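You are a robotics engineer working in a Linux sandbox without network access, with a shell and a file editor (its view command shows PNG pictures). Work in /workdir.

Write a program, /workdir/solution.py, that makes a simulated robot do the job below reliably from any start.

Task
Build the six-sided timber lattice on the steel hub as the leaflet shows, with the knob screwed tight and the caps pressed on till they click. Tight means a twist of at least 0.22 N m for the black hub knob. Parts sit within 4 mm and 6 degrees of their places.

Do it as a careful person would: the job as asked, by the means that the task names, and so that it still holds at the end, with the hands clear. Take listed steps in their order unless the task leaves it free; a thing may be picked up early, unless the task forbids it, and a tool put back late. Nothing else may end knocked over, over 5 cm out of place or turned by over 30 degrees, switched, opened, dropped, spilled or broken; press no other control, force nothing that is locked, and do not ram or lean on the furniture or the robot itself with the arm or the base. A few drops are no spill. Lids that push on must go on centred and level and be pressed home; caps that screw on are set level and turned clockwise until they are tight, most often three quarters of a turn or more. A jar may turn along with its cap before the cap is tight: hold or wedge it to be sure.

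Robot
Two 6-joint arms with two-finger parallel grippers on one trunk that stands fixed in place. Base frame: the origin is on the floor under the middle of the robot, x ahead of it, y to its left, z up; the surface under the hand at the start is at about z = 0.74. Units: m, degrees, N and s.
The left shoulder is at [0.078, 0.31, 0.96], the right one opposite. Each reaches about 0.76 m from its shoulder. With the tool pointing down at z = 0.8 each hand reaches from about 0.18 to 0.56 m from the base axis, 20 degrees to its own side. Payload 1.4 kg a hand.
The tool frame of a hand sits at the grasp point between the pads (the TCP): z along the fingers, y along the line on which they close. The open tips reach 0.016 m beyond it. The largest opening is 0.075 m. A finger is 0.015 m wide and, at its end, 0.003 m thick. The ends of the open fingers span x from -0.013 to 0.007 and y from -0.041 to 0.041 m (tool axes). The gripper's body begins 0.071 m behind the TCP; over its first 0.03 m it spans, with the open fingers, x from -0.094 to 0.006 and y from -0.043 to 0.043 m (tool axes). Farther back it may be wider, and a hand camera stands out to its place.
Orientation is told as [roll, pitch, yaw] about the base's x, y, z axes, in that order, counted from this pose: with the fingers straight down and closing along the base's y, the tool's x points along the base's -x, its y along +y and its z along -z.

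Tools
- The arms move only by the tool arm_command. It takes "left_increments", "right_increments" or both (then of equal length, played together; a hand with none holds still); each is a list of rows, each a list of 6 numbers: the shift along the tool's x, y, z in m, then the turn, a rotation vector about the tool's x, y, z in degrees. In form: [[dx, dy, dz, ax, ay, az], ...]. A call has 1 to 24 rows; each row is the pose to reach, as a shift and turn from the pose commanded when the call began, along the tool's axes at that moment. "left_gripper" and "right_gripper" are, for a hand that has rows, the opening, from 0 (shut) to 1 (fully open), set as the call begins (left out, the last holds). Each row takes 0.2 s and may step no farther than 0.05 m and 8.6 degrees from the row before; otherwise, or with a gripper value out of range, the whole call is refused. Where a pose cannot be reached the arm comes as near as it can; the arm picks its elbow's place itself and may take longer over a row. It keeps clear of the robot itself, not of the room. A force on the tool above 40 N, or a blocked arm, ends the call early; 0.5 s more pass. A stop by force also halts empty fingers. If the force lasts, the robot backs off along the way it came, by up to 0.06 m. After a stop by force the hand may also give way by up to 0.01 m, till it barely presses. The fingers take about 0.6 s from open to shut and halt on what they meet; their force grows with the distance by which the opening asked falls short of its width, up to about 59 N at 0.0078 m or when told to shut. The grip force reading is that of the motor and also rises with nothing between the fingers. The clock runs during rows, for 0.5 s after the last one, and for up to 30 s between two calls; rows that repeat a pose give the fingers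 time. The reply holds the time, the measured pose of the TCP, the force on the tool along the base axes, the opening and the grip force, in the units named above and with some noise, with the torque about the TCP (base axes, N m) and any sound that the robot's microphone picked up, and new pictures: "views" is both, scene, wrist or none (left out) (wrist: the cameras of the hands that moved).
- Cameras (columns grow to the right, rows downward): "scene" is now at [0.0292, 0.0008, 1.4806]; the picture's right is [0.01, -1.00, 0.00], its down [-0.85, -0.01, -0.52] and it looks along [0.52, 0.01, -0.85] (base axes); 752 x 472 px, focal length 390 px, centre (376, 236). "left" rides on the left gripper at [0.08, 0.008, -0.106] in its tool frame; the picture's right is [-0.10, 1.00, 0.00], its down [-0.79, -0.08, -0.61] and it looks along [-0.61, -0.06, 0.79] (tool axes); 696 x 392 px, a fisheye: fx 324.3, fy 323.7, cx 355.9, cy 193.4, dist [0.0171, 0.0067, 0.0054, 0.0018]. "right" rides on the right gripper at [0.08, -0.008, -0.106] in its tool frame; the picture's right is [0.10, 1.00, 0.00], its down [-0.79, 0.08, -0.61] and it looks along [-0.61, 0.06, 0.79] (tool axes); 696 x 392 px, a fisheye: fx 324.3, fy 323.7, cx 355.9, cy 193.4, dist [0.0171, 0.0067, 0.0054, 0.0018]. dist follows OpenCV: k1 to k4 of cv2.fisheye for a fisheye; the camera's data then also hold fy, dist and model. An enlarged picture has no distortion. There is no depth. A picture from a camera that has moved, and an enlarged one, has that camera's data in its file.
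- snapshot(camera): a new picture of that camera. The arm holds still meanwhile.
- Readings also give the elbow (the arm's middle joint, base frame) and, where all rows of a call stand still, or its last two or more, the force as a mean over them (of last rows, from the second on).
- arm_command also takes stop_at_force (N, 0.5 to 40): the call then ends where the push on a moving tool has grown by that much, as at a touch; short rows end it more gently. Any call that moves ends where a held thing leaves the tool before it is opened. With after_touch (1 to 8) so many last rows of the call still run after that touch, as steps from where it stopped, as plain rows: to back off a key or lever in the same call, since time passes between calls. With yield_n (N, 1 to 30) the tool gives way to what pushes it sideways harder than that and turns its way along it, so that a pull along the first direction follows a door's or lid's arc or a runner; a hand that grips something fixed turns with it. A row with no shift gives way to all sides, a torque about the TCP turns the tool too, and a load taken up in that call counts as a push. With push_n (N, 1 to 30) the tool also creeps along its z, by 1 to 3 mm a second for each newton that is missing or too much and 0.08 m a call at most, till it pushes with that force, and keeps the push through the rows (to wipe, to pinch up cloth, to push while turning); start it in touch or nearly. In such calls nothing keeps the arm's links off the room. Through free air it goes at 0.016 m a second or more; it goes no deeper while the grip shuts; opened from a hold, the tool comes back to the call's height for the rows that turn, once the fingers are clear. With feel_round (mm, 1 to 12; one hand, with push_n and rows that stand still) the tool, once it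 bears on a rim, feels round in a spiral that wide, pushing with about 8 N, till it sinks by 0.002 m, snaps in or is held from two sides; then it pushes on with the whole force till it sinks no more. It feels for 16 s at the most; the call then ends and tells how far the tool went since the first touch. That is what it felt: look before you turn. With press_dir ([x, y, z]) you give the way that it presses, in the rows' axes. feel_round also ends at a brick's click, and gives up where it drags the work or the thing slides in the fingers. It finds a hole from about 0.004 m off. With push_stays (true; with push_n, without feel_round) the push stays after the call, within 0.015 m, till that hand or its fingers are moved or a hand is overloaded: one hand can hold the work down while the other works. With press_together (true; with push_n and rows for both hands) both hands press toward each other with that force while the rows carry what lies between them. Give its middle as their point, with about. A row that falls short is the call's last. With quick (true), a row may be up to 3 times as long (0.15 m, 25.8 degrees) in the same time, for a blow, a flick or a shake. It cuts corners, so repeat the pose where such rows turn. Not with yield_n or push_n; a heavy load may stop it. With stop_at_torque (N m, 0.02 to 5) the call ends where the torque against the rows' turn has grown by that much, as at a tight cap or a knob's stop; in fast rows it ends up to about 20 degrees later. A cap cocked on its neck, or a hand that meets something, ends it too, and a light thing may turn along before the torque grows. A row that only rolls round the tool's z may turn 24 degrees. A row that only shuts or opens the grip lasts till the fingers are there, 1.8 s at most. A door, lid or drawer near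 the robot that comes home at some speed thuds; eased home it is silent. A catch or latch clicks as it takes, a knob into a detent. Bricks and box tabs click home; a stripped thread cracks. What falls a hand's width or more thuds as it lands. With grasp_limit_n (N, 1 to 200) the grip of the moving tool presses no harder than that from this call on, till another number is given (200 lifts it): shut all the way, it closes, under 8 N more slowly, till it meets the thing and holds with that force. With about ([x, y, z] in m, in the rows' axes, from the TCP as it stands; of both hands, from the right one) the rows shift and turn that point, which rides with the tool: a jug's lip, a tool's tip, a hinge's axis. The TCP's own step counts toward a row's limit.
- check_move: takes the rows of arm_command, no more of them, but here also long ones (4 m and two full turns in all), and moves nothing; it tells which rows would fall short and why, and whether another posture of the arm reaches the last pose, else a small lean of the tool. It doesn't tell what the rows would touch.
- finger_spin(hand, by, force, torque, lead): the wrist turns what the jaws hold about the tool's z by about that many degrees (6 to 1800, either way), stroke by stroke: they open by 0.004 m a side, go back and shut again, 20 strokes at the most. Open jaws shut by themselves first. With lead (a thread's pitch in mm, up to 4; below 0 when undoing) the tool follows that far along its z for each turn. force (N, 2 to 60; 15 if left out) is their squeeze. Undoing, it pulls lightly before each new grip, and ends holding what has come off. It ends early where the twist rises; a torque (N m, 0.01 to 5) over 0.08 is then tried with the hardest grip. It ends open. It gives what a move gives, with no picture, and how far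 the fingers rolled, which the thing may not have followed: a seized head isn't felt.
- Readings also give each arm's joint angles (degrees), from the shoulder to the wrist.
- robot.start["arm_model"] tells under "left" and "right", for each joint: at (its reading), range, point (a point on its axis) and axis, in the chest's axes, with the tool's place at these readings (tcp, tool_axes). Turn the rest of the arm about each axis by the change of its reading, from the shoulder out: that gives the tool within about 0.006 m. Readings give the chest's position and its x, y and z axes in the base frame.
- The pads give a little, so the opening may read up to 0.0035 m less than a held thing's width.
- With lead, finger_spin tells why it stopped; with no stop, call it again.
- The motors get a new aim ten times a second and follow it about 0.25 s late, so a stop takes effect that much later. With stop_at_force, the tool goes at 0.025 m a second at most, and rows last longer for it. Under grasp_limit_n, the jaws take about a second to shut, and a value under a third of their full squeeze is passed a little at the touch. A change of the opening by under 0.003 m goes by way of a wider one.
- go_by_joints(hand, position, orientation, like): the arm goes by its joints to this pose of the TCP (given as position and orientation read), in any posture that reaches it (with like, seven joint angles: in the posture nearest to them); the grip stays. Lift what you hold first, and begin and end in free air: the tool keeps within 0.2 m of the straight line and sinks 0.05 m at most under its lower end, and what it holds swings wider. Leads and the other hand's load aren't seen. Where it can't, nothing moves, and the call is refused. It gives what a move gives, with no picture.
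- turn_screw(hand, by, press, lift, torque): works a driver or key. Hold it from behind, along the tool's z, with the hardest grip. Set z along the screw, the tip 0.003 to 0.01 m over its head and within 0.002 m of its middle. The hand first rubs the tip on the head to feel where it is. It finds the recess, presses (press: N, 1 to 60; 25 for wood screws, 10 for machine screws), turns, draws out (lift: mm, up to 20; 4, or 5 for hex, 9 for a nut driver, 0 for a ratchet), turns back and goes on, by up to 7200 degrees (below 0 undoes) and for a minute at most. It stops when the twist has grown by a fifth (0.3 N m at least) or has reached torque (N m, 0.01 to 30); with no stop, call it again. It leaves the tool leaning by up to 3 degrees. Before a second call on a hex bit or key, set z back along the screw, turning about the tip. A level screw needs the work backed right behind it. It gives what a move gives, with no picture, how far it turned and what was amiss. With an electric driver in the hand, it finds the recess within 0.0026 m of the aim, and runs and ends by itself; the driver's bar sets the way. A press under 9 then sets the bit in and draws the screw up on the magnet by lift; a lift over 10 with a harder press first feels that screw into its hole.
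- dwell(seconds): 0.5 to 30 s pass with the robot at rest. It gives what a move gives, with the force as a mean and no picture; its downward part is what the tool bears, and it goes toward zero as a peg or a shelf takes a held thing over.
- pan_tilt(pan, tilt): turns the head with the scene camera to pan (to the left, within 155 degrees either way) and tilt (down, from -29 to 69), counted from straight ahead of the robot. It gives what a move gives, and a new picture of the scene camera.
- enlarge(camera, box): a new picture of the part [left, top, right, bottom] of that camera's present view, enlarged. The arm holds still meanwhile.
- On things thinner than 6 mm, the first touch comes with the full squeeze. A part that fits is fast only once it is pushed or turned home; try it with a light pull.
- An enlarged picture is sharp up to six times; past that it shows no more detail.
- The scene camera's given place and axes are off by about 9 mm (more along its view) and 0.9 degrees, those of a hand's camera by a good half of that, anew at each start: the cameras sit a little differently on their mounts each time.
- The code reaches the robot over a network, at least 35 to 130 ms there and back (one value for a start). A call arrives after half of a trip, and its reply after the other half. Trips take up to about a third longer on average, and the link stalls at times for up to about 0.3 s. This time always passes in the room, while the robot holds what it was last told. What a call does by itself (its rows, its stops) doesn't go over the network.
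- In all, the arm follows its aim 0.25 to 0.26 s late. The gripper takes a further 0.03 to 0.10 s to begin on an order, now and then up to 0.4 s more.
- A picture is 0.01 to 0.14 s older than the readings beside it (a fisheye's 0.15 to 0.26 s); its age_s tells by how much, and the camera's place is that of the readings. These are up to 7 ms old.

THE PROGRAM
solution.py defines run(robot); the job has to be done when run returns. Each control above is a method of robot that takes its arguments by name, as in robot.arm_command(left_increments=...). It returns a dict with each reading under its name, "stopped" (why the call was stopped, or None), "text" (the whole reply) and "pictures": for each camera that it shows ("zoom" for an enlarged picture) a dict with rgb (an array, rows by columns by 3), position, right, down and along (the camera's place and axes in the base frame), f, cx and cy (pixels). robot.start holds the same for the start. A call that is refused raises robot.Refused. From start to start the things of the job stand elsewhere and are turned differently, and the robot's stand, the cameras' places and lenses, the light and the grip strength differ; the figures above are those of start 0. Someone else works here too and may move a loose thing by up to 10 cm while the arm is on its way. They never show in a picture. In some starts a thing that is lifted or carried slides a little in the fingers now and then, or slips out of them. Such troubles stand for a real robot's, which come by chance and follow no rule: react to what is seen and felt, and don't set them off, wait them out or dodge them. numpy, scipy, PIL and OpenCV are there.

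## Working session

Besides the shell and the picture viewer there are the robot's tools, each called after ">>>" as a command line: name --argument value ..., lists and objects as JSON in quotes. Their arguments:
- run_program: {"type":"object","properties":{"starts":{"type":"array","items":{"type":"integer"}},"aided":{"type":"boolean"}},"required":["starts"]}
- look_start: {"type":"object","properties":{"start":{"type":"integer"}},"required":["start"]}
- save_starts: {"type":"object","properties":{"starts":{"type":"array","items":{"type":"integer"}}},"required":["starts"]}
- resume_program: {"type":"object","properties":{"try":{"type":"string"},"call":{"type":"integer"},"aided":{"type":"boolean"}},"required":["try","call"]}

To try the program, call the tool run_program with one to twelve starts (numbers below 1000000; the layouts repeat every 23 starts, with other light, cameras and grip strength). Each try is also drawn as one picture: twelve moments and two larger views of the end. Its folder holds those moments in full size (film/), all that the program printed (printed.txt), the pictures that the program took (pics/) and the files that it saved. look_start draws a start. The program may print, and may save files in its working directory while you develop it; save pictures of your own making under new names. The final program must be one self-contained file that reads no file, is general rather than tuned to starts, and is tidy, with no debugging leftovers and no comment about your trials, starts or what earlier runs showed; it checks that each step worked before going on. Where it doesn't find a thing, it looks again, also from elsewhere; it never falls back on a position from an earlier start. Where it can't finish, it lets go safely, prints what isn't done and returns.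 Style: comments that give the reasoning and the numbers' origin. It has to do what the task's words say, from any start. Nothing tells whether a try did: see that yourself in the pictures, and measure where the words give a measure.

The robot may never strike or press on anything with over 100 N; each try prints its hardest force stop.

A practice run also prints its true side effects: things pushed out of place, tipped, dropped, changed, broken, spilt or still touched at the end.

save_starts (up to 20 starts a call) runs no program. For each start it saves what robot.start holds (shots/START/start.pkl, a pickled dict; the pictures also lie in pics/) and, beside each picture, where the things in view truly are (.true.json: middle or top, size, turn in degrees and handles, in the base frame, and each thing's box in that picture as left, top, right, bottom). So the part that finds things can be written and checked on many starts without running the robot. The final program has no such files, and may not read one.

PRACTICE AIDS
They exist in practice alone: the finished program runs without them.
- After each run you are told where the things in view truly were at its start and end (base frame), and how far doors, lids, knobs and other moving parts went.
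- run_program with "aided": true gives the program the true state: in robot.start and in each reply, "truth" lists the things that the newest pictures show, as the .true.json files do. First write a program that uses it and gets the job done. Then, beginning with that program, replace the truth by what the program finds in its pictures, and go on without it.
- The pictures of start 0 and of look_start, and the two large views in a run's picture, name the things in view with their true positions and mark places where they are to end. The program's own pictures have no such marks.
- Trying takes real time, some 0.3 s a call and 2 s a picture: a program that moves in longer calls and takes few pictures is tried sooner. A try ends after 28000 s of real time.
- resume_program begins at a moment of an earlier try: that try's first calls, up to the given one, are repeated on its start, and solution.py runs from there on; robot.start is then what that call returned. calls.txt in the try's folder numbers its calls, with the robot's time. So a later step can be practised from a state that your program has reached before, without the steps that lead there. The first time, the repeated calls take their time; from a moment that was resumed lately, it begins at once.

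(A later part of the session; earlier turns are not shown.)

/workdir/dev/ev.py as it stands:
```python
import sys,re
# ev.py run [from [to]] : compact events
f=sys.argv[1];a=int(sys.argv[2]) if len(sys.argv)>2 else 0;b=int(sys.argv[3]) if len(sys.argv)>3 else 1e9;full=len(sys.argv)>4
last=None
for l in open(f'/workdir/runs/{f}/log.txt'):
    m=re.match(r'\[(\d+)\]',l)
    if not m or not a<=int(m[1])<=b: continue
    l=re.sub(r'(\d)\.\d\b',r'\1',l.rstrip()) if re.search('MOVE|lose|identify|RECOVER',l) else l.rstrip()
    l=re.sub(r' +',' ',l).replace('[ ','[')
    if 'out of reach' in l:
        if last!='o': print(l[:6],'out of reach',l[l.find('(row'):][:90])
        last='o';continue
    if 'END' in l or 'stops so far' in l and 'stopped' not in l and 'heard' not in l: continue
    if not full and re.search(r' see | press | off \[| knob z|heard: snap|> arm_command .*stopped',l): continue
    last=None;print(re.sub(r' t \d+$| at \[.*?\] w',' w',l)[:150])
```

>>> run_program --starts '[23,24,25,26,27,28,29,30,31,32,33,34]'

```text
start 23: the program ran to its end; ended at 1832 s after 757 calls; force stops 0; side effects: none; picture: runs/026_start23/film.png
truly, at the start (base frame, m): steel hub middle [0.461, -0.095, 0.76], turned -84.0 degrees; dark spoke middle [0.339, 0.239, 0.77], turned -99.0 degrees; dark spoke middle [0.431, 0.28, 0.77], turned -78.0 degrees; dark spoke middle [0.593, 0.428, 0.77], turned 87.0 degrees; dark spoke middle [0.518, 0.06, 0.77], turned 179.0 degrees; dark spoke middle [0.819, 0.215, 0.77], turned -145.0 degrees; dark spoke middle [0.457, 0.43, 0.77], turned -129.0 degrees; pale lath middle [0.427, -0.362, 0.745], turned -74.0 degrees; pale lath middle [0.672, -0.326, 0.745], turned -44.0 degrees; pale lath middle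 [0.371, -0.559, 0.745], turned 112.0 degrees; pale lath middle [0.575, -0.443, 0.745], turned -168.0 degrees; pale lath middle [0.412, -0.202, 0.745], turned -174.0 degrees; pale lath middle [0.619, -0.131, 0.745], turned 39.0 degrees; orange pin cap middle [0.362, 0.443, 0.748], turned -111.0 degrees; orange pin cap middle [0.366, 0.363, 0.748], turned -169.0 degrees; orange pin cap middle [0.722, 0.274, 0.748], turned -153.0 degrees
truly, at the end (base frame, m): steel hub middle [0.419, 0.024, 0.761], turned -42.0 degrees; dark spoke middle [0.436, 0.116, 0.77], turned 80.0 degrees; dark spoke middle [0.401, -0.067, 0.77], turned -100.0 degrees; dark spoke middle [0.506, 0.055, 0.77], turned 20.0 degrees; dark spoke middle [0.331, -0.006, 0.77], turned -160.0 degrees; dark spoke middle [0.489, -0.036, 0.77], turned -40.0 degrees; dark spoke middle [0.348, 0.085, 0.77], turned 140.0 degrees; pale lath middle [0.296, 0.047, 0.784], turned 79.0 degrees; pale lath middle [0.377, 0.143, 0.774], turned 19.0 degrees; pale lath middle [0.337, -0.071, 0.774], turned 139.0 degrees; pale lath middle [0.46, -0.094, 0.785], turned -160.0 degrees; pale lath middle [0.5, 0.12, 0.785], turned 140.0 degrees; pale lath middle [0.542, 0.002, 0.773], turned 80.0 degrees; orange pin cap middle [0.309, 0.119, 0.799], turned -138.0 degrees; orange pin cap middle [0.282, -0.023, 0.799], turned 119.0 degrees; orange pin cap middle [0.528, -0.07, 0.799], turned 180.0 degrees
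calls 757 t 1832.3 cpu 298 MB 495 seated 19 skews [1.4 1.1 1.0 1.3 1.5 1.6] []

start 24: the program ran to its end; ended at 1589 s after 690 calls; force stops 0; side effects: none; picture: runs/026_start24/film.png
truly, at the start (base frame, m): steel hub middle [0.37, 0.112, 0.76], turned 160.0 degrees; dark spoke middle [0.385, 0.256, 0.77], turned -11.0 degrees; dark spoke middle [0.325, 0.432, 0.77], turned 86.0 degrees; dark spoke middle [0.708, 0.408, 0.77], turned 179.0 degrees; dark spoke middle [0.405, 0.368, 0.77], turned -117.0 degrees; dark spoke middle [0.547, 0.32, 0.77], turned 17.0 degrees; dark spoke middle [0.595, 0.507, 0.77], turned 70.0 degrees; pale lath middle [0.552, 0.0, 0.745], turned 176.0 degrees; pale lath middle [0.275, -0.127, 0.745], turned -97.0 degrees; pale lath middle [0.359, -0.079, 0.745], turned -96.0 degrees; pale lath middle [0.421, -0.167, 0.745], turned -93.0 degrees; pale lath middle [0.562, -0.165, 0.745], turned -138.0 degrees; pale lath middle [0.58, -0.325, 0.745], turned 172.0 degrees; orange pin cap middle [0.277, 0.594, 0.748], turned -1.0 degrees; orange pin cap middle [0.23, 0.353, 0.748], turned 93.0 degrees; orange pin cap middle [0.33, 0.583, 0.748], turned 102.0 degrees
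truly, at the end (base frame, m): steel hub middle [0.376, -0.04, 0.761], turned 98.0 degrees; dark spoke middle [0.448, 0.018, 0.77], turned 39.0 degrees; dark spoke middle [0.303, -0.098, 0.77], turned -141.0 degrees; dark spoke middle [0.362, 0.051, 0.77], turned 99.0 degrees; dark spoke middle [0.289, -0.007, 0.77], turned 159.0 degrees; dark spoke middle [0.462, -0.074, 0.77], turned -21.0 degrees; dark spoke middle [0.39, -0.132, 0.77], turned -81.0 degrees; pale lath middle [0.421, 0.077, 0.785], turned -21.0 degrees; pale lath middle [0.297, 0.058, 0.774], turned -141.0 degrees; pale lath middle [0.33, -0.157, 0.774], turned 159.0 degrees; pale lath middle [0.5, -0.021, 0.773], turned -81.0 degrees; pale lath middle [0.454, -0.138, 0.785], turned -141.0 degrees; pale lath middle [0.251, -0.06, 0.784], turned -81.0 degrees; orange pin cap middle [0.262, -0.131, 0.799], turned -128.0 degrees; orange pin cap middle [0.353, 0.103, 0.799], turned -29.0 degrees; orange pin cap middle [0.488, 0.051, 0.799], turned 20.0 degrees
Setback: a spoke doesn't go onto its pin.
Setback: a cap isn't where it was.
calls 690 t 1588.8 cpu 237 MB 247 seated 19 skews [0.7 0.8 0.6 1.2 0.7 1.0] []

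start 25: the program ran to its end; ended at 1662 s after 701 calls; force stops 0; side effects: none; picture: runs/026_start25/film.png
truly, at the start (base frame, m): steel hub middle [0.511, 0.044, 0.76], turned -1.0 degrees; dark spoke middle [0.365, 0.483, 0.77], turned 39.0 degrees; dark spoke middle [0.255, 0.065, 0.77], turned 66.0 degrees; dark spoke middle [0.519, 0.47, 0.77], turned 56.0 degrees; dark spoke middle [0.753, 0.257, 0.77], turned 106.0 degrees; dark spoke middle [0.41, 0.289, 0.77], turned -47.0 degrees; dark spoke middle [0.288, 0.258, 0.77], turned 77.0 degrees; pale lath middle [0.269, -0.312, 0.745], turned -98.0 degrees; pale lath middle [0.363, -0.162, 0.745], turned 116.0 degrees; pale lath middle [0.509, -0.178, 0.745], turned -99.0 degrees; pale lath middle [0.236, -0.112, 0.745], turned -90.0 degrees; pale lath middle [0.563, -0.395, 0.745], turned 30.0 degrees; pale lath middle [0.426, -0.358, 0.745], turned -103.0 degrees; orange pin cap middle [0.23, 0.225, 0.748], turned -50.0 degrees; orange pin cap middle [0.23, 0.164, 0.748], turned -88.0 degrees; orange pin cap middle [0.55, 0.264, 0.748], turned 103.0 degrees
truly, at the end (base frame, m): steel hub middle [0.374, -0.024, 0.761], turned -12.0 degrees; dark spoke middle [0.435, 0.047, 0.77], turned 50.0 degrees; dark spoke middle [0.343, 0.064, 0.77], turned 110.0 degrees; dark spoke middle [0.404, -0.112, 0.77], turned -70.0 degrees; dark spoke middle [0.465, -0.041, 0.77], turned -10.0 degrees; dark spoke middle [0.312, -0.094, 0.77], turned -131.0 degrees; dark spoke middle [0.283, -0.006, 0.77], turned 169.0 degrees; pale lath middle [0.492, 0.018, 0.784], turned 109.0 degrees; pale lath middle [0.397, 0.099, 0.774], turned 170.0 degrees; pale lath middle [0.35,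 -0.147, 0.785], turned 169.0 degrees; pale lath middle [0.278, 0.058, 0.785], turned -131.0 degrees; pale lath middle [0.255, -0.064, 0.773], turned 109.0 degrees; pale lath middle [0.469, -0.106, 0.774], turned -131.0 degrees; orange pin cap middle [0.231, 0.004, 0.799], turned 13.0 degrees; orange pin cap middle [0.326, 0.113, 0.799], turned -70.0 degrees; orange pin cap middle [0.278, -0.133, 0.799], turned 47.0 degrees
Setback: the left arm was stopped: stopped in row 17 (left hand): the held thing left the tool; the commanded pose is now the measured one.
Setback: the lath can't be brought over its place.
calls 701 t 1661.4 cpu 260 MB 246 seated 19 skews [1.5 1.4 1.1 1.1 1.3 1.7] []

start 26: the program ran to its end; ended at 1705 s after 733 calls; force stops 0; side effects: none; picture: runs/026_start26/film.png
truly, at the start (base frame, m): steel hub middle [0.433, 0.226, 0.76], turned -9.0 degrees; dark spoke middle [0.25, 0.382, 0.77], turned -78.0 degrees; dark spoke middle [0.326, 0.486, 0.77], turned 82.0 degrees; dark spoke middle [0.258, 0.133, 0.77], turned 98.0 degrees; dark spoke middle [0.475, 0.381, 0.77], turned 96.0 degrees; dark spoke middle [0.572, 0.147, 0.77], turned -107.0 degrees; dark spoke middle [0.537, 0.609, 0.77], turned -133.0 degrees; pale lath middle [0.424, -0.022, 0.745], turned 98.0 degrees; pale lath middle [0.328, -0.183, 0.745], turned 90.0 degrees; pale lath middle [0.399, -0.223, 0.745], turned -92.0 degrees; pale lath middle [0.301, -0.009, 0.745], turned 155.0 degrees; pale lath middle [0.545, -0.04, 0.745], turned 149.0 degrees; pale lath middle [0.523, -0.183, 0.745], turned -7.0 degrees; orange pin cap middle [0.334, 0.305, 0.748], turned 164.0 degrees; orange pin cap middle [0.562, 0.449, 0.748], turned -63.0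 degrees; orange pin cap middle [0.481, 0.488, 0.748], turned 29.0 degrees
truly, at the end (base frame, m): steel hub middle [0.387, 0.104, 0.761], turned -41.0 degrees; dark spoke middle [0.299, 0.073, 0.77], turned -160.0 degrees; dark spoke middle [0.369, 0.013, 0.77], turned -100.0 degrees; dark spoke middle [0.457, 0.044, 0.77], turned -40.0 degrees; dark spoke middle [0.474, 0.135, 0.77], turned 20.0 degrees; dark spoke middle [0.404, 0.196, 0.77], turned 80.0 degrees; dark spoke middle [0.316, 0.165, 0.77], turned 140.0 degrees; pale lath middle [0.51, 0.081, 0.774], turned -101.0 degrees; pale lath middle [0.263, 0.126, 0.785], turned 80.0 degrees; pale lath middle [0.304, 0.008, 0.773], turned -40.0 degrees; pale lath middle [0.345, 0.223, 0.774], turned -161.0 degrees; pale lath middle [0.468, 0.2, 0.784], turned 140.0 degrees; pale lath middle [0.428, -0.014, 0.785], turned 20.0 degrees; orange pin cap middle [0.276, 0.198, 0.799], turned 137.0 degrees; orange pin cap middle [0.496, 0.01, 0.799], turned -119.0 degrees; orange pin cap middle [0.523, 0.153, 0.799], turned -13.0 degrees
Setback: the spoke isn't seen in the fingers.
Setback: the knob can't be brought over its place.
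calls 733 t 1705.1 cpu 234 MB 254 seated 19 skews [1.0 1.1 1.1 1.3 1.4 0.9] []

start 27: the program ran to its end; ended at 1694 s after 699 calls; force stops 0; side effects: none; picture: runs/026_start27/film.png
truly, at the start (base frame, m): steel hub middle [0.511, 0.047, 0.76], turned -18.0 degrees; dark spoke middle [0.476, 0.547, 0.77], turned -65.0 degrees; dark spoke middle [0.559, 0.208, 0.77], turned -136.0 degrees; dark spoke middle [0.411, 0.393, 0.77], turned -26.0 degrees; dark spoke middle [0.444, 0.308, 0.77], turned -179.0 degrees; dark spoke middle [0.67, -0.035, 0.77], turned -89.0 degrees; dark spoke middle [0.726, 0.369, 0.77], turned -150.0 degrees; pale lath middle [0.368, -0.025, 0.745], turned 96.0 degrees; pale lath middle [0.459, -0.316, 0.745], turned -74.0 degrees; pale lath middle [0.444, -0.119, 0.745], turned -82.0 degrees; pale lath middle [0.546, -0.476, 0.745], turned -105.0 degrees; pale lath middle [0.563, -0.284, 0.745], turned -91.0 degrees; pale lath middle [0.675, -0.26, 0.745], turned -123.0 degrees; orange pin cap middle [0.557, 0.346, 0.748], turned 35.0 degrees; orange pin cap middle [0.526, 0.397, 0.748], turned -38.0 degrees; orange pin cap middle [0.583, 0.431, 0.748], turned 119.0 degrees
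truly, at the end (base frame, m): steel hub middle [0.428, 0.035, 0.761], turned -40.0 degrees; dark spoke middle [0.443, 0.127, 0.77], turned 81.0 degrees; dark spoke middle [0.356, 0.094, 0.77], turned 141.0 degrees; dark spoke middle [0.412, -0.057, 0.77], turned -99.0 degrees; dark spoke middle [0.34, 0.003, 0.77], turned -160.0 degrees; dark spoke middle [0.499, -0.024, 0.77], turned -39.0 degrees; dark spoke middle [0.514, 0.068, 0.77], turned 21.0 degrees; pale lath middle [0.471, -0.083, 0.774], turned 21.0 degrees; pale lath middle [0.347, -0.062, 0.785], turned -39.0 degrees; pale lath middle [0.506, 0.133, 0.773], turned 141.0 degrees; pale lath middle [0.383, 0.153, 0.785], turned 21.0 degrees; pale lath middle [0.304, 0.056, 0.774], turned 80.0 degrees; pale lath middle [0.551, 0.015, 0.785], turned -99.0 degrees; orange pin cap middle [0.451, 0.178, 0.799], turned 26.0 degrees; orange pin cap middle [0.291, -0.015, 0.799], turned -93.0 degrees; orange pin cap middle [0.403, -0.108, 0.799], turned 49.0 degrees
calls 699 t 1693.5 cpu 241 MB 272 seated 19 skews [1.3 1.0 0.5 0.2 0.6 0.8] []

start 28: the program ran to its end; ended at 1498 s after 631 calls; force stops 0; side effects: none; picture: runs/026_start28/film.png
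truly, at the start (base frame, m): steel hub middle [0.267, 0.1, 0.76], turned -39.0 degrees; dark spoke middle [0.288, 0.416, 0.77], turned -83.0 degrees; dark spoke middle [0.474, 0.548, 0.77], turned 124.0 degrees; dark spoke middle [0.352, 0.712, 0.77], turned -4.0 degrees; dark spoke middle [0.275, 0.275, 0.77], turned -162.0 degrees; dark spoke middle [0.535, 0.72, 0.77], turned 147.0 degrees; dark spoke middle [0.429, 0.229, 0.77], turned -147.0 degrees; pale lath middle [0.389, -0.286, 0.745], turned 8.0 degrees; pale lath middle [0.386, 0.061, 0.745], turned -91.0 degrees; pale lath middle [0.442, -0.218, 0.745], turned 0.0 degrees; pale lath middle [0.43, -0.005, 0.745], turned -90.0 degrees; pale lath middle [0.531, 0.246, 0.745], turned 90.0 degrees; pale lath middle [0.563, -0.097, 0.745], turned -153.0 degrees; orange pin cap middle [0.312, 0.558, 0.748], turned -138.0 degrees; orange pin cap middle [0.242, 0.556, 0.748], turned 146.0 degrees; orange pin cap middle [0.356, 0.519, 0.748], turned 24.0 degrees
truly, at the end (base frame, m): steel hub middle [0.369, 0.078, 0.761], turned -41.0 degrees; dark spoke middle [0.281, 0.047, 0.77], turned -161.0 degrees; dark spoke middle [0.457, 0.109, 0.77], turned 20.0 degrees; dark spoke middle [0.439, 0.017, 0.77], turned -40.0 degrees; dark spoke middle [0.386, 0.169, 0.77], turned 80.0 degrees; dark spoke middle [0.351, -0.013, 0.77], turned -101.0 degrees; dark spoke middle [0.298, 0.139, 0.77], turned 140.0 degrees; pale lath middle [0.41, -0.04, 0.774], turned 20.0 degrees; pale lath middle [0.287, -0.018, 0.785], turned -41.0 degrees; pale lath middle [0.246, 0.102, 0.773], turned 79.0 degrees; pale lath middle [0.327, 0.196, 0.785], turned 19.0 degrees; pale lath middle [0.45, 0.174, 0.774], turned 140.0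 degrees; pale lath middle [0.492, 0.056, 0.784], turned -100.0 degrees; orange pin cap middle [0.342, -0.064, 0.799], turned 135.0 degrees; orange pin cap middle [0.259, 0.172, 0.799], turned 59.0 degrees; orange pin cap middle [0.232, 0.03, 0.799], turned -63.0 degrees
calls 631 t 1497.3 cpu 215 MB 267 seated 19 skews [1.6 1.1 0.9 0.7 0.9 1.3] []

start 29: the program ran to its end; ended at 1542 s after 676 calls; force stops 0; side effects: none; picture: runs/026_start29/film.png
truly, at the start (base frame, m): steel hub middle [0.415, 0.12, 0.76], turned -90.0 degrees; dark spoke middle [0.308, 0.382, 0.77], turned 115.0 degrees; dark spoke middle [0.28, 0.118, 0.77], turned -2.0 degrees; dark spoke middle [0.628, 0.513, 0.77], turned 143.0 degrees; dark spoke middle [0.353, 0.553, 0.77], turned 130.0 degrees; dark spoke middle [0.559, 0.186, 0.77], turned -21.0 degrees; dark spoke middle [0.656, 0.413, 0.77], turned -10.0 degrees; pale lath middle [0.235, -0.151, 0.745], turned -87.0 degrees; pale lath middle [0.385, -0.175, 0.745], turned -168.0 degrees; pale lath middle [0.375, -0.382, 0.745], turned -89.0 degrees; pale lath middle [0.438, -0.071, 0.745], turned -1.0 degrees; pale lath middle [0.673, -0.22, 0.745], turned 74.0 degrees; pale lath middle [0.579, -0.19, 0.745], turned -77.0 degrees; orange pin cap middle [0.235, 0.247, 0.748], turned -142.0 degrees; orange pin cap middle [0.514, 0.393, 0.748], turned 94.0 degrees; orange pin cap middle [0.544, 0.662, 0.748], turned -58.0 degrees
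truly, at the end (base frame, m): steel hub middle [0.415, 0.061, 0.761], turned -53.0 degrees; dark spoke middle [0.358, 0.134, 0.77], turned 128.0 degrees; dark spoke middle [0.379, -0.025, 0.77], turned -112.0 degrees; dark spoke middle [0.449, 0.147, 0.77], turned 69.0 degrees; dark spoke middle [0.323, 0.049, 0.77], turned -172.0 degrees; dark spoke middle [0.507, 0.074, 0.77], turned 9.0 degrees; dark spoke middle [0.471, -0.013, 0.77], turned -52.0 degrees; pale lath middle [0.513, 0.139, 0.785], turned -52.0 degrees; pale lath middle [0.316, -0.016, 0.774], turned -52.0 degrees; pale lath middle [0.432, -0.063, 0.784], turned 8.0 degrees; pale lath middle [0.531, 0.014, 0.774], turned 68.0 degrees; pale lath middle [0.397, 0.186, 0.773], turned 8.0 degrees; pale lath middle [0.298, 0.108, 0.785], turned 68.0 degrees; orange pin cap middle [0.504, -0.054, 0.799], turned 150.0 degrees; orange pin cap middle [0.36, -0.073, 0.799], turned 26.0 degrees; orange pin cap middle [0.558, 0.082, 0.799], turned -156.0 degrees
Setback: a hub isn't where it was.
calls 676 t 1541.5 cpu 229 MB 265 seated 19 skews [1.7 1.2 1.1 1.2 1.4 1.8] []

start 30: the program ran to its end; ended at 1694 s after 699 calls; force stops 0; side effects: none; picture: runs/026_start30/film.png
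truly, at the start (base frame, m): steel hub middle [0.455, 0.138, 0.76], turned 96.0 degrees; dark spoke middle [0.326, 0.309, 0.77], turned -127.0 degrees; dark spoke middle [0.301, 0.564, 0.77], turned -64.0 degrees; dark spoke middle [0.303, 0.157, 0.77], turned -59.0 degrees; dark spoke middle [0.435, 0.567, 0.77], turned 48.0 degrees; dark spoke middle [0.656, 0.511, 0.77], turned 67.0 degrees; dark spoke middle [0.53, 0.312, 0.77], turned -102.0 degrees; pale lath middle [0.357, -0.083, 0.745], turned 102.0 degrees; pale lath middle [0.444, -0.309, 0.745], turned -12.0 degrees; pale lath middle [0.471, -0.153, 0.745], turned 84.0 degrees; pale lath middle [0.703, -0.142, 0.745], turned -175.0 degrees; pale lath middle [0.56, -0.174, 0.745], turned -89.0 degrees; pale lath middle [0.535, 0.039, 0.745], turned -173.0 degrees; orange pin cap middle [0.408, 0.659, 0.748], turned 117.0 degrees; orange pin cap middle [0.408, 0.368, 0.748], turned -40.0 degrees; orange pin cap middle [0.566, 0.557, 0.748], turned 7.0 degrees
truly, at the end (base frame, m): steel hub middle [0.352, 0.024, 0.761], turned 75.0 degrees; dark spoke middle [0.286, 0.089, 0.77], turned 135.0 degrees; dark spoke middle [0.375, 0.114, 0.77], turned 76.0 degrees; dark spoke middle [0.328, -0.066, 0.77], turned -104.0 degrees; dark spoke middle [0.418, -0.041, 0.77], turned -44.0 degrees; dark spoke middle [0.441, 0.049, 0.77], turned 16.0 degrees; dark spoke middle [0.263, -0.001, 0.77], turned -164.0 degrees; pale lath middle [0.231, 0.055, 0.773], turned 76.0 degrees; pale lath middle [0.385, -0.097, 0.773], turned 16.0 degrees; pale lath middle [0.264, -0.066, 0.784], turned -45.0 degrees; pale lath middle [0.473, -0.007, 0.784], turned -105.0 degrees; pale lath middle [0.318, 0.145, 0.784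], turned -165.0 degrees; pale lath middle [0.439, 0.114, 0.773], turned 136.0 degrees; orange pin cap middle [0.249, 0.126, 0.799], turned 28.0 degrees; orange pin cap middle [0.213, -0.016, 0.799], turned -85.0 degrees; orange pin cap middle [0.315, -0.117, 0.799], turned -82.0 degrees
Setback: a lath isn't where it was.
Setback: the right arm fell short.
calls 699 t 1693.3 cpu 233 MB 249 seated 19 skews [1.2 0.3 0.3 0.9 0.5 0.6] []

start 31: the program ran to its end; ended at 1644 s after 700 calls; force stops 0; side effects: none; picture: runs/026_start31/film.png
truly, at the start (base frame, m): steel hub middle [0.453, 0.02, 0.76], turned -126.0 degrees; dark spoke middle [0.317, 0.045, 0.77], turned 75.0 degrees; dark spoke middle [0.578, 0.343, 0.77], turned 17.0 degrees; dark spoke middle [0.427, 0.213, 0.77], turned -97.0 degrees; dark spoke middle [0.366, 0.286, 0.77], turned 84.0 degrees; dark spoke middle [0.551, 0.12, 0.77], turned 0.0 degrees; dark spoke middle [0.567, 0.241, 0.77], turned 17.0 degrees; pale lath middle [0.501, -0.395, 0.745], turned -22.0 degrees; pale lath middle [0.304, -0.386, 0.745], turned -93.0 degrees; pale lath middle [0.35, -0.202, 0.745], turned -136.0 degrees; pale lath middle [0.486, -0.189, 0.745], turned -84.0 degrees; pale lath middle [0.582, -0.207, 0.745], turned 63.0 degrees; pale lath middle [0.717, -0.426, 0.745], turned 117.0 degrees; orange pin cap middle [0.441, 0.361, 0.748], turned -35.0 degrees; orange pin cap middle [0.293, 0.351, 0.748], turned -131.0 degrees; orange pin cap middle [0.34, 0.447, 0.748], turned -104.0 degrees
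truly, at the end (base frame, m): steel hub middle [0.371, 0.085, 0.761], turned -162.0 degrees; dark spoke middle [0.39, 0.176, 0.77], turned 79.0 degrees; dark spoke middle [0.353, -0.006, 0.77], turned -101.0 degrees; dark spoke middle [0.283, 0.056, 0.77], turned -161.0 degrees; dark spoke middle [0.302, 0.147, 0.77], turned 139.0 degrees; dark spoke middle [0.441, 0.024, 0.77], turned -41.0 degrees; dark spoke middle [0.46, 0.115, 0.77], turned 19.0 degrees; pale lath middle [0.495, 0.061, 0.774], turned 79.0 degrees; pale lath middle [0.289, -0.009, 0.773], turned 139.0 degrees; pale lath middle [0.412, -0.034, 0.785], turned -161.0 degrees; pale lath middle [0.248, 0.11, 0.785], turned -101.0 degrees; pale lath middle [0.331, 0.204, 0.774], turned 19.0 degrees; pale lath middle [0.454, 0.18, 0.784], turned 139.0 degrees; orange pin cap middle [0.234, 0.039, 0.799], turned -108.0 degrees; orange pin cap middle [0.263, 0.181, 0.799], turned 157.0 degrees; orange pin cap middle [0.509, 0.132, 0.799], turned -176.0 degrees
Setback: there is no room beside a hub.
Setback: the cap can't be brought over its place.
calls 700 t 1644.1 cpu 248 MB 246 seated 19 skews [1.8 1.4 1.3 1.1 1.2 1.8] []

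start 32: the program ran to its end; ended at 2151 s after 882 calls; force stops 0; side effects: none; picture: runs/026_start32/film.png
truly, at the start (base frame, m): steel hub middle [0.446, -0.272, 0.76], turned -99.0 degrees; dark spoke middle [0.285, 0.202, 0.77], turned 101.0 degrees; dark spoke middle [0.517, -0.13, 0.77], turned -165.0 degrees; dark spoke middle [0.428, 0.114, 0.77], turned 99.0 degrees; dark spoke middle [0.519, 0.271, 0.77], turned -127.0 degrees; dark spoke middle [0.756, 0.307, 0.77], turned -62.0 degrees; dark spoke middle [0.574, -0.001, 0.77], turned 36.0 degrees; pale lath middle [0.548, -0.459, 0.745], turned -85.0 degrees; pale lath middle [0.628, -0.419, 0.745], turned 91.0 degrees; pale lath middle [0.328, -0.156, 0.745], turned -104.0 degrees; pale lath middle [0.482, -0.488, 0.745], turned -91.0 degrees; pale lath middle [0.381, -0.438, 0.745], turned 108.0 degrees; pale lath middle [0.625, -0.214, 0.745], turned -96.0 degrees; orange pin cap middle [0.529, 0.08, 0.748], turned -94.0 degrees; orange pin cap middle [0.324, 0.0, 0.748], turned 150.0 degrees; orange pin cap middle [0.435, 0.241, 0.748], turned -1.0 degrees
truly, at the end (base frame, m): steel hub middle [0.337, -0.072, 0.761], turned -78.0 degrees; dark spoke middle [0.425, -0.101, 0.77], turned -18.0 degrees; dark spoke middle [0.268, -0.135, 0.77], turned -137.0 degrees; dark spoke middle [0.249, -0.044, 0.77], turned 163.0 degrees; dark spoke middle [0.318, 0.019, 0.77], turned 102.0 degrees; dark spoke middle [0.357, -0.163, 0.77], turned -77.0 degrees; dark spoke middle [0.407, -0.011, 0.77], turned 42.0 degrees; pale lath middle [0.376, 0.047, 0.774], turned 162.0 degrees; pale lath middle [0.46, -0.047, 0.785], turned -78.0 degrees; pale lath middle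 [0.421, -0.165, 0.773], turned -138.0 degrees; pale lath middle [0.253, 0.021, 0.785], turned 42.0 degrees; pale lath middle [0.299, -0.192, 0.785], turned 163.0 degrees; pale lath middle [0.215, -0.099, 0.774], turned -77.0 degrees; orange pin cap middle [0.446, 0.024, 0.799], turned -96.0 degrees; orange pin cap middle [0.368, -0.214, 0.799], turned 86.0 degrees; orange pin cap middle [0.199, -0.028, 0.798], turned 3.0 degrees
Setback: the left hand has no clear way.
Setback: the left hand has no clear way.
Setback: the left hand has no clear way.
Setback: the left hand has no clear way.
Setback: the right arm was stopped: stopped in row 2 (right hand): the held thing left the tool; the commanded pose is now the measured one.
Setback: the right arm fell short.
Setback: the right arm fell short.
Setback: the right arm fell short.
calls 882 t 2150.4 cpu 323 MB 551 seated 19 skews [-0.0  0.3  1.3  1.8  1.5  0.7] []

start 33: the program ran to its end; ended at 1641 s after 702 calls; force stops 0; side effects: none; picture: runs/026_start33/film.png
truly, at the start (base frame, m): steel hub middle [0.517, 0.082, 0.76], turned 87.0 degrees; dark spoke middle [0.291, 0.262, 0.77], turned -85.0 degrees; dark spoke middle [0.372, 0.303, 0.77], turned 103.0 degrees; dark spoke middle [0.504, 0.494, 0.77], turned -27.0 degrees; dark spoke middle [0.719, 0.432, 0.77], turned 91.0 degrees; dark spoke middle [0.497, 0.301, 0.77], turned 29.0 degrees; dark spoke middle [0.637, 0.248, 0.77], turned 83.0 degrees; pale lath middle [0.389, -0.047, 0.745], turned 71.0 degrees; pale lath middle [0.315, -0.256, 0.745], turned 98.0 degrees; pale lath middle [0.579, -0.125, 0.745], turned -64.0 degrees; pale lath middle [0.309, 0.016, 0.745], turned 88.0 degrees; pale lath middle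 [0.47, -0.289, 0.745], turned -144.0 degrees; pale lath middle [0.67, -0.327, 0.745], turned 117.0 degrees; orange pin cap middle [0.371, 0.155, 0.748], turned -110.0 degrees; orange pin cap middle [0.456, 0.181, 0.748], turned -157.0 degrees; orange pin cap middle [0.345, 0.458, 0.748], turned 111.0 degrees
truly, at the end (base frame, m): steel hub middle [0.378, -0.064, 0.761], turned 40.0 degrees; dark spoke middle [0.307, -0.123, 0.77], turned -141.0 degrees; dark spoke middle [0.363, 0.028, 0.77], turned 99.0 degrees; dark spoke middle [0.292, -0.031, 0.77], turned 159.0 degrees; dark spoke middle [0.466, -0.096, 0.77], turned -21.0 degrees; dark spoke middle [0.45, -0.004, 0.77], turned 39.0 degrees; dark spoke middle [0.393, -0.155, 0.77], turned -81.0 degrees; pale lath middle [0.457, -0.161, 0.784], turned 39.0 degrees; pale lath middle [0.299, 0.033, 0.774], turned 39.0 degrees; pale lath middle [0.423, 0.054, 0.784], turned -21.0 degrees; pale lath middle [0.255, -0.084, 0.785], turned 99.0 degrees; pale lath middle [0.334, -0.181, 0.773], turned 159.0 degrees; pale lath middle [0.502, -0.043, 0.773], turned -81.0 degrees; orange pin cap middle [0.266, -0.156, 0.799], turned -143.0 degrees; orange pin cap middle [0.355, 0.079, 0.799], turned 168.0 degrees; orange pin cap middle [0.49, 0.029, 0.799], turned 45.0 degrees
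Setback: the spoke can't be brought over its place.
Setback: the right arm fell short.
calls 702 t 1640.9 cpu 233 MB 264 seated 19 skews [-0.4 -0.3 -0.7 -0.5 -0.2 -0.6] []

start 34: the program ran to its end; ended at 1536 s after 663 calls; force stops 0; side effects: none; picture: runs/026_start34/film.png
truly, at the start (base frame, m): steel hub middle [0.561, -0.091, 0.76], turned -166.0 degrees; dark spoke middle [0.233, 0.186, 0.77], turned 106.0 degrees; dark spoke middle [0.432, 0.219, 0.77], turned -92.0 degrees; dark spoke middle [0.366, 0.356, 0.77], turned -95.0 degrees; dark spoke middle [0.299, 0.478, 0.77], turned -70.0 degrees; dark spoke middle [0.508, 0.12, 0.77], turned -107.0 degrees; dark spoke middle [0.544, 0.324, 0.77], turned 35.0 degrees; pale lath middle [0.304, -0.334, 0.745], turned 124.0 degrees; pale lath middle [0.36, -0.123, 0.745], turned -6.0 degrees; pale lath middle [0.324, 0.016, 0.745], turned 170.0 degrees; pale lath middle [0.638, -0.332, 0.745], turned 79.0 degrees; pale lath middle [0.51, -0.318, 0.745], turned -90.0 degrees; pale lath middle [0.581, -0.294, 0.745], turned -90.0 degrees; orange pin cap middle [0.429, 0.462, 0.748], turned -122.0 degrees; orange pin cap middle [0.534, 0.408, 0.748], turned 116.0 degrees; orange pin cap middle [0.305, 0.345, 0.748], turned -28.0 degrees
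truly, at the end (base frame, m): steel hub middle [0.361, 0.102, 0.761], turned -160.0 degrees; dark spoke middle [0.377, 0.194, 0.77], turned 80.0 degrees; dark spoke middle [0.345, 0.011, 0.77], turned -100.0 degrees; dark spoke middle [0.29, 0.163, 0.77], turned 140.0 degrees; dark spoke middle [0.274, 0.071, 0.77], turned -160.0 degrees; dark spoke middle [0.448, 0.135, 0.77], turned 21.0 degrees; dark spoke middle [0.432, 0.042, 0.77], turned -40.0 degrees; pale lath middle [0.28, 0.006, 0.784], turned -40.0 degrees; pale lath middle [0.441, 0.199, 0.773], turned -40.0 degrees; pale lath middle [0.318, 0.221, 0.784], turned -160.0 degrees; pale lath middle [0.484, 0.081, 0.784], turned 80.0 degrees; pale lath middle [0.238, 0.125, 0.773], turned 80.0 degrees; pale lath middle [0.404, -0.016, 0.773], turned -160.0 degrees; orange pin cap middle [0.225, 0.053, 0.799], turned 152.0 degrees; orange pin cap middle [0.336, -0.04, 0.799], turned 76.0 degrees; orange pin cap middle [0.385, 0.245, 0.799], turned -53.0 degrees
calls 663 t 1535.5 cpu 226 MB 253 seated 19 skews [1.6 0.8 0.2 0.7 0.7 1.0] []
```

```bash
cd /workdir; rm -rf /tmp/src_ok1; cp -r src /tmp/src_ok1; for s in 23 24 25 26 27 28 29 30 31 32 33 34; do echo "== $s strokes $(grep -c 'knob z' runs/026_start$s/log.txt) snaps $(grep -c 'heard: snap' runs/026_start$s/log.txt) other: $(grep -o 'heard: [a-z]*' runs/026_start$s/log.txt | grep -v snap | tr '\n' ' ') hookerr $(grep -c HOOKERR runs/026_start$s/log.txt)"; grep "knob z" runs/026_start$s/log.txt | tail -1 | tr -s ' ' | cut -c1-220; grep "SETBACK" runs/026_start$s/log.txt | cut -c1-90; done
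```

```text
== 23 strokes 13 snaps 6 other:  hookerr 0
[469] knob z 28.4 stroke 175 twist 0.33 [ 6 7 6 9 6 5 9 8 8 4 7 6 5 14 7 9 9 6 14 28 33 42] F [ 2.8 -2.6 28.4] hub [418.7 23.0 79.8]
== 24 strokes 13 snaps 6 other:  hookerr 0
[423] knob z 28.0 stroke 185 twist 0.35 [-1 3 7 7 10 9 11 10 28 24 26 29 37 44] F [ 2.2 -3.2 26.7] hub [370.4 -41.6 -20.5]
[226] SETBACK a spoke doesn't go onto its pin
[604] SETBACK a cap isn't where it was
== 25 strokes 13 snaps 6 other:  hookerr 0
[437] knob z 28.6 stroke 180 twist 0.39 [ 8 10 12 18 14 18 14 15 11 19 12 15 31 38 50] F [-4.8 3.1 28.8] hub [369.5 -19.0 49.7]
[235] SETBACK the left arm was stopped: stopped in row 17 (left hand): the held thing left
[554] SETBACK the lath can't be brought over its place
== 26 strokes 13 snaps 6 other:  hookerr 0
[481] knob z 27.7 stroke 180 twist 0.34 [ 7 9 10 12 10 6 6 9 10 12 5 4 5 4 1 5 7 7 8 6 11 31 47] F [ 0.6 -2.5 26.0] hub [384.7 100.2 -40.5]
[106] SETBACK the spoke isn't seen in the fingers
[274] SETBACK the knob can't be brought over its place
== 27 strokes 13 snaps 6 other:  hookerr 0
[436] knob z 28.5 stroke 180 twist 0.39 [ 0 9 5 6 6 11 11 8 4 7 3 2 1 10 3 4 6 8 9 15 41 47] F [ 1.9 -1.7 27.8] hub [428.6 39.8 19.8]
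== 28 strokes 13 snaps 6 other:  hookerr 0
[389] knob z 28.4 stroke 180 twist 0.32 [ 8 13 7 9 10 11 14 5 8 8 6 7 7 3 10 8 8 6 1 8 20 42 32] F [ 0.4 0.7 27.7] hub [370.0 79.3 19.6]
== 29 strokes 13 snaps 6 other:  hookerr 0
[419] knob z 28.0 stroke 180 twist 0.40 [-5 10 2 11 5 10 6 5 6 0 9 7 12 9 7 15 11 9 10 14 20 17 17 33 30 38 51] F [ 2.1 -1.2 27.3] hub [415.3 58.3 69.1]
[59] SETBACK a hub isn't where it was
== 30 strokes 13 snaps 6 other:  hookerr 0
[442] knob z 28.2 stroke 180 twist 0.35 [ 3 3 8 11 12 48] F [ 0.6 0.3 25.6] hub [345.9 28.2 16.2]
[73] SETBACK a lath isn't where it was
[289] SETBACK the right arm fell short
== 31 strokes 13 snaps 6 other:  hookerr 0
[406] knob z 28.1 stroke 180 twist 0.32 [-4 4 3 6 7 9 5 4 5 -1 4 9 4 10 5 12 11 12 15 24 33 36 37] F [ 3.0 -2.6 25.7] hub [377.8 79.0 -40.8]
[74] SETBACK there is no room beside a hub
[587] SETBACK the cap can't be brought over its place
== 32 strokes 13 snaps 6 other: heard: pop  hookerr 0
[616] knob z 27.7 stroke 180 twist 0.32 [ 5 5 9 11 4 7 4 7 7 9 7 9 9 5 8 27 40 33] F [-1.0 1.2 27.7] hub [335.7 -70.2 43.7]
[115] SETBACK the left hand has no clear way
[132] SETBACK the left hand has no clear way
[149] SETBACK the left hand has no clear way
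[166] SETBACK the left hand has no clear way
[378] SETBACK the right arm was stopped: stopped in row 2 (right hand): the held thing lef
[429] SETBACK the right arm fell short
[449] SETBACK the right arm fell short
[469] SETBACK the right arm fell short
== 33 strokes 15 snaps 6 other:  hookerr 0
[463] knob z 28.6 stroke 180 twist 0.31 [ 4 7 3 6 7 5 6 7 9 4 12 3 15 28 35 34 38] F [ 1.9 -2.7 27.3] hub [377.9 -59.6 -19.7]
[192] SETBACK the spoke can't be brought over its place
[322] SETBACK the right arm fell short
[327] SETBACK the right arm fell short
== 34 strokes 13 snaps 6 other:  hookerr 0
[399] knob z 28.3 stroke 180 twist 0.53 [ 3 6 10 7 11 8 5 8 5 4 5 6 0 5 8 2 8 6 2 6 6 31 66] F [ 2.2 -0.6 27.6] hub [369.0 98.5 20.0]
```

View /workdir/runs/026_start32/film.png

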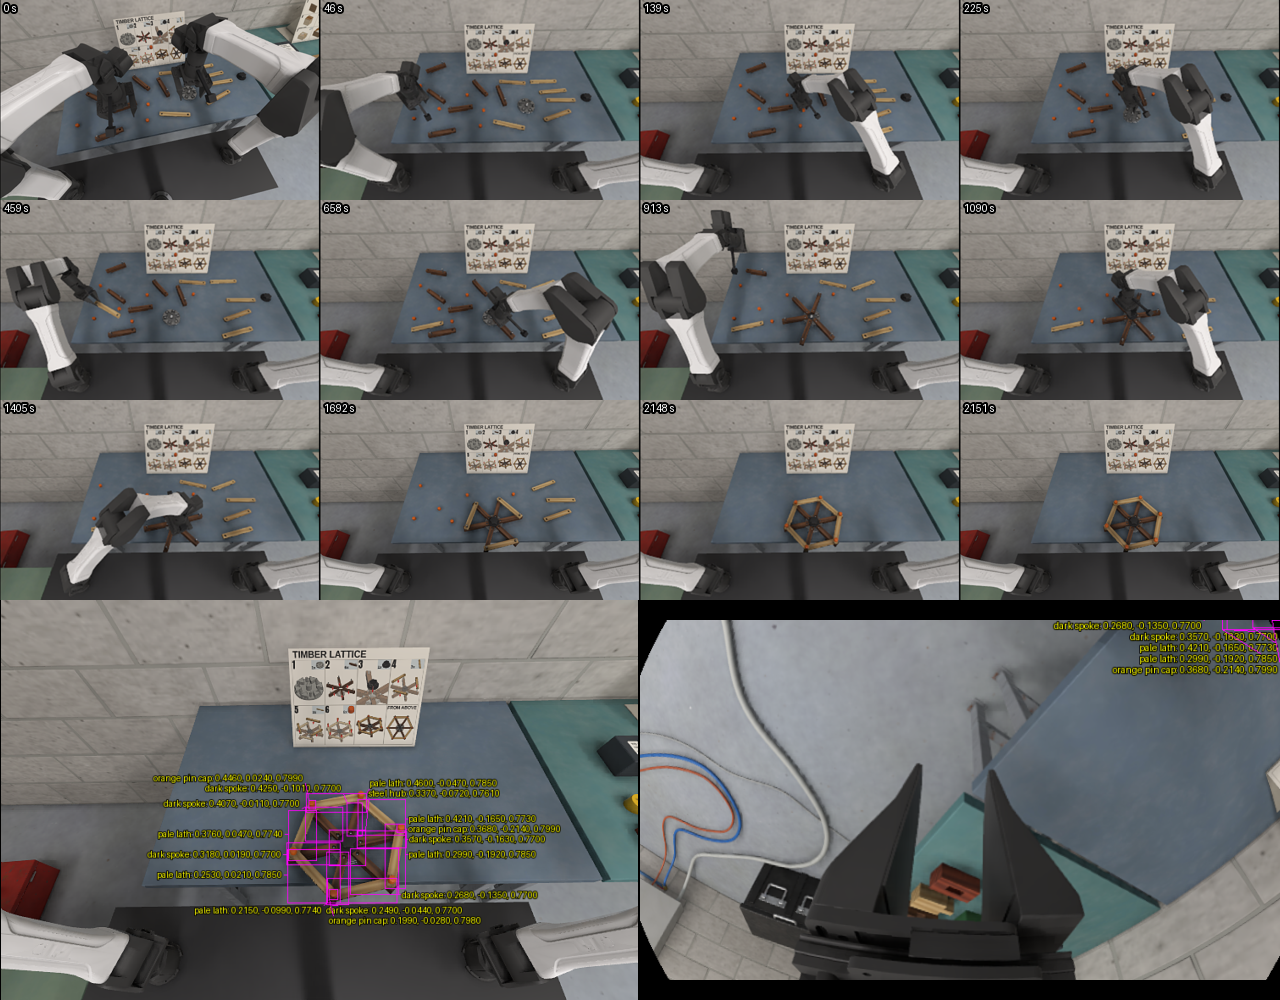

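```bash
cd /workdir; python3 dev/ev.py 026_start32 90 200; python3 dev/ev.py 026_start32 355 475 1 | cut -c1-170
```

```text
[91] MOVE carry lath 9 right to [342 264] from [547 -454 740] lean 0 tilt 36 w 24 cost 11 w
[105] MOVE sweep lath 9 left to [342 265] push spoke [751 312] -> [708 302] from [342 265 740] lean 0 tilt 0 w 24 cost -8 w
[115] SETBACK the left hand has no clear way
[115] RECOVER lath held True op 23 at [343 266 768]
[126] ROUND step 2 missing [] hub [371.8 -60.1 40.0] skews []
[126] MOVE sweep lath 9 left to [395 313] push spoke [750 311] -> [706 301] from [395 313 740] lean 0 tilt 12 w 24 cost -4 w
[132] SETBACK the left hand has no clear way
[132] RECOVER lath held True op 23 at [394 312 767]
[143] ROUND step 2 missing [] hub [371.8 -60.0 40.0] skews []
[143] MOVE sweep lath 9 left to [395 325] push spoke [752 312] -> [709 301] from [395 325 740] lean 0 tilt 12 w 24 cost -5 w
[149] SETBACK the left hand has no clear way
[149] RECOVER lath held True op 23 at [397 325 768]
[160] ROUND step 2 missing [] hub [371.7 -60.1 40.0] skews []
[160] MOVE sweep lath 9 left to [393 288] push spoke [752 311] -> [690 262] from [393 288 740] lean 0 tilt 22 w 24 cost -4 w
[166] SETBACK the left hand has no clear way
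[166] RECOVER lath held True op 22 at [393 286 767]
[177] ROUND step 2 missing [] hub [371.6 -60.1 40.0] skews []
[177] MOVE sweep lath 9 left to [322 289] push spoke [752 311] -> [709 301] from [322 289 740] lean 0 tilt 0 w 24 cost -10 w
[197] lose spoke 6 [709 301 740]
[356] see S74 s91 h75 s64 s89 s95 s85 c82 | arm [-1.3 0.6 0.1] hub [0.4 -0.0] held [0.1 0.1 -0.4 0.0 0.1 0.1] 1.0s
[358] see S80 s98 s97 c86 | arm [-0.1 -0.4 -0.3] hub [-0.1 -0.0] held [-0.1 -0.0 -0.1 0.0 0.1 0.0] 0.7s
[359] lined off [0.4 0.2 17.8 0.1 -0.2 -0.2] F [1.1 -0.4 -1.4] op 21.4
[361] press 4 0 dz 7.5 F [-1.7 -2.0 7.4]
[362] press 5 0.006 dz -1.0 F [-1.0 0.0 2.4]
[363] see S66 s97 s96 c81 | arm [0.1 0.2 0.1] hub [-0.0 0.0] held [-0.2 -0.0 -0.1 -0.0 0.3 -0.1] 0.7s
[363] slid off [0.4 -0.5 0.0 0.1 -0.1 -0.4] F [2.2 0.9 -2.1] op 21.4
[367] see s83 s91 h85 s92 s91 s93 s88 c71 l83 | arm [-0.3 -0.0 -0.0] hub [0.2 -0.2] 0.7s
[367] after off [0.3 -0.3 -0.1 0.0 0.0 -0.5] F [0.0 0.2 -0.6] op 35.3
[371] ROUND step 3 missing [] hub [371.8 -60.3 40.0] skews [-0.5 -0.7 -1.1 -0.4 -1.3 -0.9]
[371] MOVE carry knob 7 right to [376 -607] from [499 -644 740] lean 0 tilt 24 w 41 cost 1 w
[372] see k79 l86 | arm [0.4 0.5 0.2] hub [0.0 -0.0] 0.3s
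[373] see k82 l92 l84 | arm [-0.1 0.0 -0.4] hub [0.0 -0.0] 0.3s
[378] > arm_command stopped in row 2 (right hand): the held thing left the tool; the commanded pose is now the measured one
[378] SETBACK the right arm was stopped: stopped in row 2 (right hand): the held thing left the tool; the commanded pose is now the measured one
[378] RECOVER knob held True op 0 at [498 -645 765]
[379] lose knob 7 [498 -645 765]
[385] identify scene knob True [503 -650 740] [501 -648 740 0 0 26]
[385] ROUND step 3 missing [] hub [371.7 -60.3 40.0] skews [-0.5 -0.7 -1.1 -0.4 -1.3 -0.9]
[385] MOVE carry knob 7 right to [364 -592] from [501 -648 740] lean 0 tilt 22 w 41 cost 3 w
[387] see k87 l75 l79 l86 | arm [-0.2 0.6 -0.9] hub [0.0 -0.0] 0.4s
[388] see k63 l77 l80 l77 | arm [-0.6 -0.4 0.2] hub [-0.0 0.0] 0.4s
[392] see K81 l84 l75 | arm [0.2 -0.6 -0.2] hub [0.0 -0.0] held [-0.1 0.1 -0.5 2.5 0.9 0.1] 0.4s
[396] MOVE mount knob 7 right seat 0 from [366 -593 740] lean 0 tilt 0 w 41 cost 0 w
[397] see k71 l76 l83 l89 | arm [1.0 -0.3 0.1] hub [0.3 0.0] 0.4s
[398] see k75 l80 l83 l88 | arm [0.4 0.5 0.5] hub [0.0 0.0] 0.4s
[403] see K75 h91 s86 s80 s90 s83 s91 s76 c78 c85 c75 | arm [-0.0 0.0 -0.1] hub [0.1 -0.1] held [-0.0 -0.1 -0.2 0.0 0.3 -0.1] 0.8s
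[405] see K73 s70 s86 s88 s82 s88 s100 c77 c82 l89 l96 | arm [-0.3 0.7 0.0] hub [0.1 0.0] held [0.0 0.0 -0.1 0.1 -0.0 -0.0] 0.8s
[408] lined off [0.7 1.2 14.8 0.2 -0.0 0.1] F [0.4 -0.3 -1.1] op 37.5
[410] press 4 0 dz -0.6 F [-0.2 0.9 2.7]
[411] see K78 s68 s74 s89 s85 s88 s99 c86 c81 l86 l97 | arm [0.5 -0.2 0.1] hub [-0.0 0.1] held [0.0 -0.0 -0.1 -0.0 -0.1 0.1] 1.1s
[411] slid off [-0.1 -0.3 7.4 -0.1 0.1 -0.1] F [-1.3 -1.3 -1.7] op 37.5
[412] press 10.0 0 dz -1.9 F [-1.1 -1.1 8.0]
[413] knob z 34.9 stroke 115 twist 0.00 [-2 4] F [0.8 0.9 8.1] hub [372.2 -60.2 40.0]
[417] see k72 h76 s89 s94 s75 s85 s90 s90 c79 l85 | arm [0.4 -0.8 -0.1] hub [-0.0 0.4] 0.9s
[417] after off [0.1 -0.6 8.1 0.6 -0.1 -114.9] F [-0.2 0.2 0.4] op 51.4
[417] MOVE screw knob 7 right seat 0 from [372 -59 775] lean 1 tilt 1 w 41 cost 0 w
[419] see k57 h79 s90 s79 s75 s89 s85 s94 c80 c79 | arm [-1.7 1.0 -0.2] hub [0.3 -0.3] 0.9s
[420] see k74 h74 s94 s75 s84 s88 s87 s99 c84 | arm [0.9 0.0 0.1] hub [-0.1 0.1] 0.9s
[424] press 10.0 0 dz -0.3 F [2.4 2.6 10.5]
[426] knob z 35.0 stroke 180 twist 0.00 [-3 10 4] F [-1.2 -1.2 9.4] hub [372.4 -60.0 40.0]
[429]  out of reach (row 11: joint 6 at its end (1 is at the shoulder); short by 0.002 m and 6.0 degrees)
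[429] SETBACK the right arm fell short
[429] RECOVER knob held False op 51 at [372 -60 774]
[436] ROUND step 3 missing [] hub [366.2 -61.7 40.5] skews [-0.6 -0.9 -1.2 -0.4 -1.5 -0.9]
[436] MOVE screw knob 7 right seat 0 from [366 -61 774] lean 1 tilt 1 w 41 cost 0 w
[438] see k70 h82 s80 s62 s81 s74 s85 s83 c72 c87 | arm [-1.0 0.4 -0.8] hub [0.4 -0.1] 0.8s
[439] see k72 h65 s75 s62 s69 s79 s96 s83 c83 c87 | arm [0.8 -0.5 0.0] hub [-0.0 0.2] 0.8s
[444] press 10.0 0 dz -2.0 F [2.3 1.7 9.3]
[446] knob z 34.7 stroke 190 twist 0.00 [0 6 9] F [3.1 0.9 9.0] hub [366.6 -61.7 40.8]
[449]  out of reach (row 11: joint 6 at its end (1 is at the shoulder); short by 0.003 m and 7.0 degrees)
[449] SETBACK the right arm fell short
[449] RECOVER knob held False op 51 at [366 -61 774]
[456] ROUND step 3 missing [] hub [357.9 -65.0 42.6] skews [-1.0 -1.2 -1.4 -0.5 -1.2 -0.7]
[456] MOVE screw knob 7 right seat 0 from [357 -65 774] lean 1 tilt 1 w 41 cost 0 w
[458] see k53 h90 s69 s84 s62 s90 s63 s89 c82 | arm [-0.5 -0.2 -0.5] hub [0.3 0.1] 0.8s
[459] see k52 h82 s69 s53 s78 s74 s98 s84 c87 | arm [0.7 0.4 0.1] hub [-0.1 -0.0] 0.8s
[464] press 10.0 0 dz -2.2 F [3.5 1.5 9.4]
[466] knob z 34.7 stroke 180 twist 0.00 [-1 4 8] F [-2.6 -3.5 7.5] hub [358.1 -65.0 42.7]
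[469]  out of reach (row 11: joint 6 at its end (1 is at the shoulder); short by 0.003 m and 7.0 degrees)
[469] SETBACK the right arm fell short
[469] RECOVER knob held False op 57 at [358 -65 773]
```

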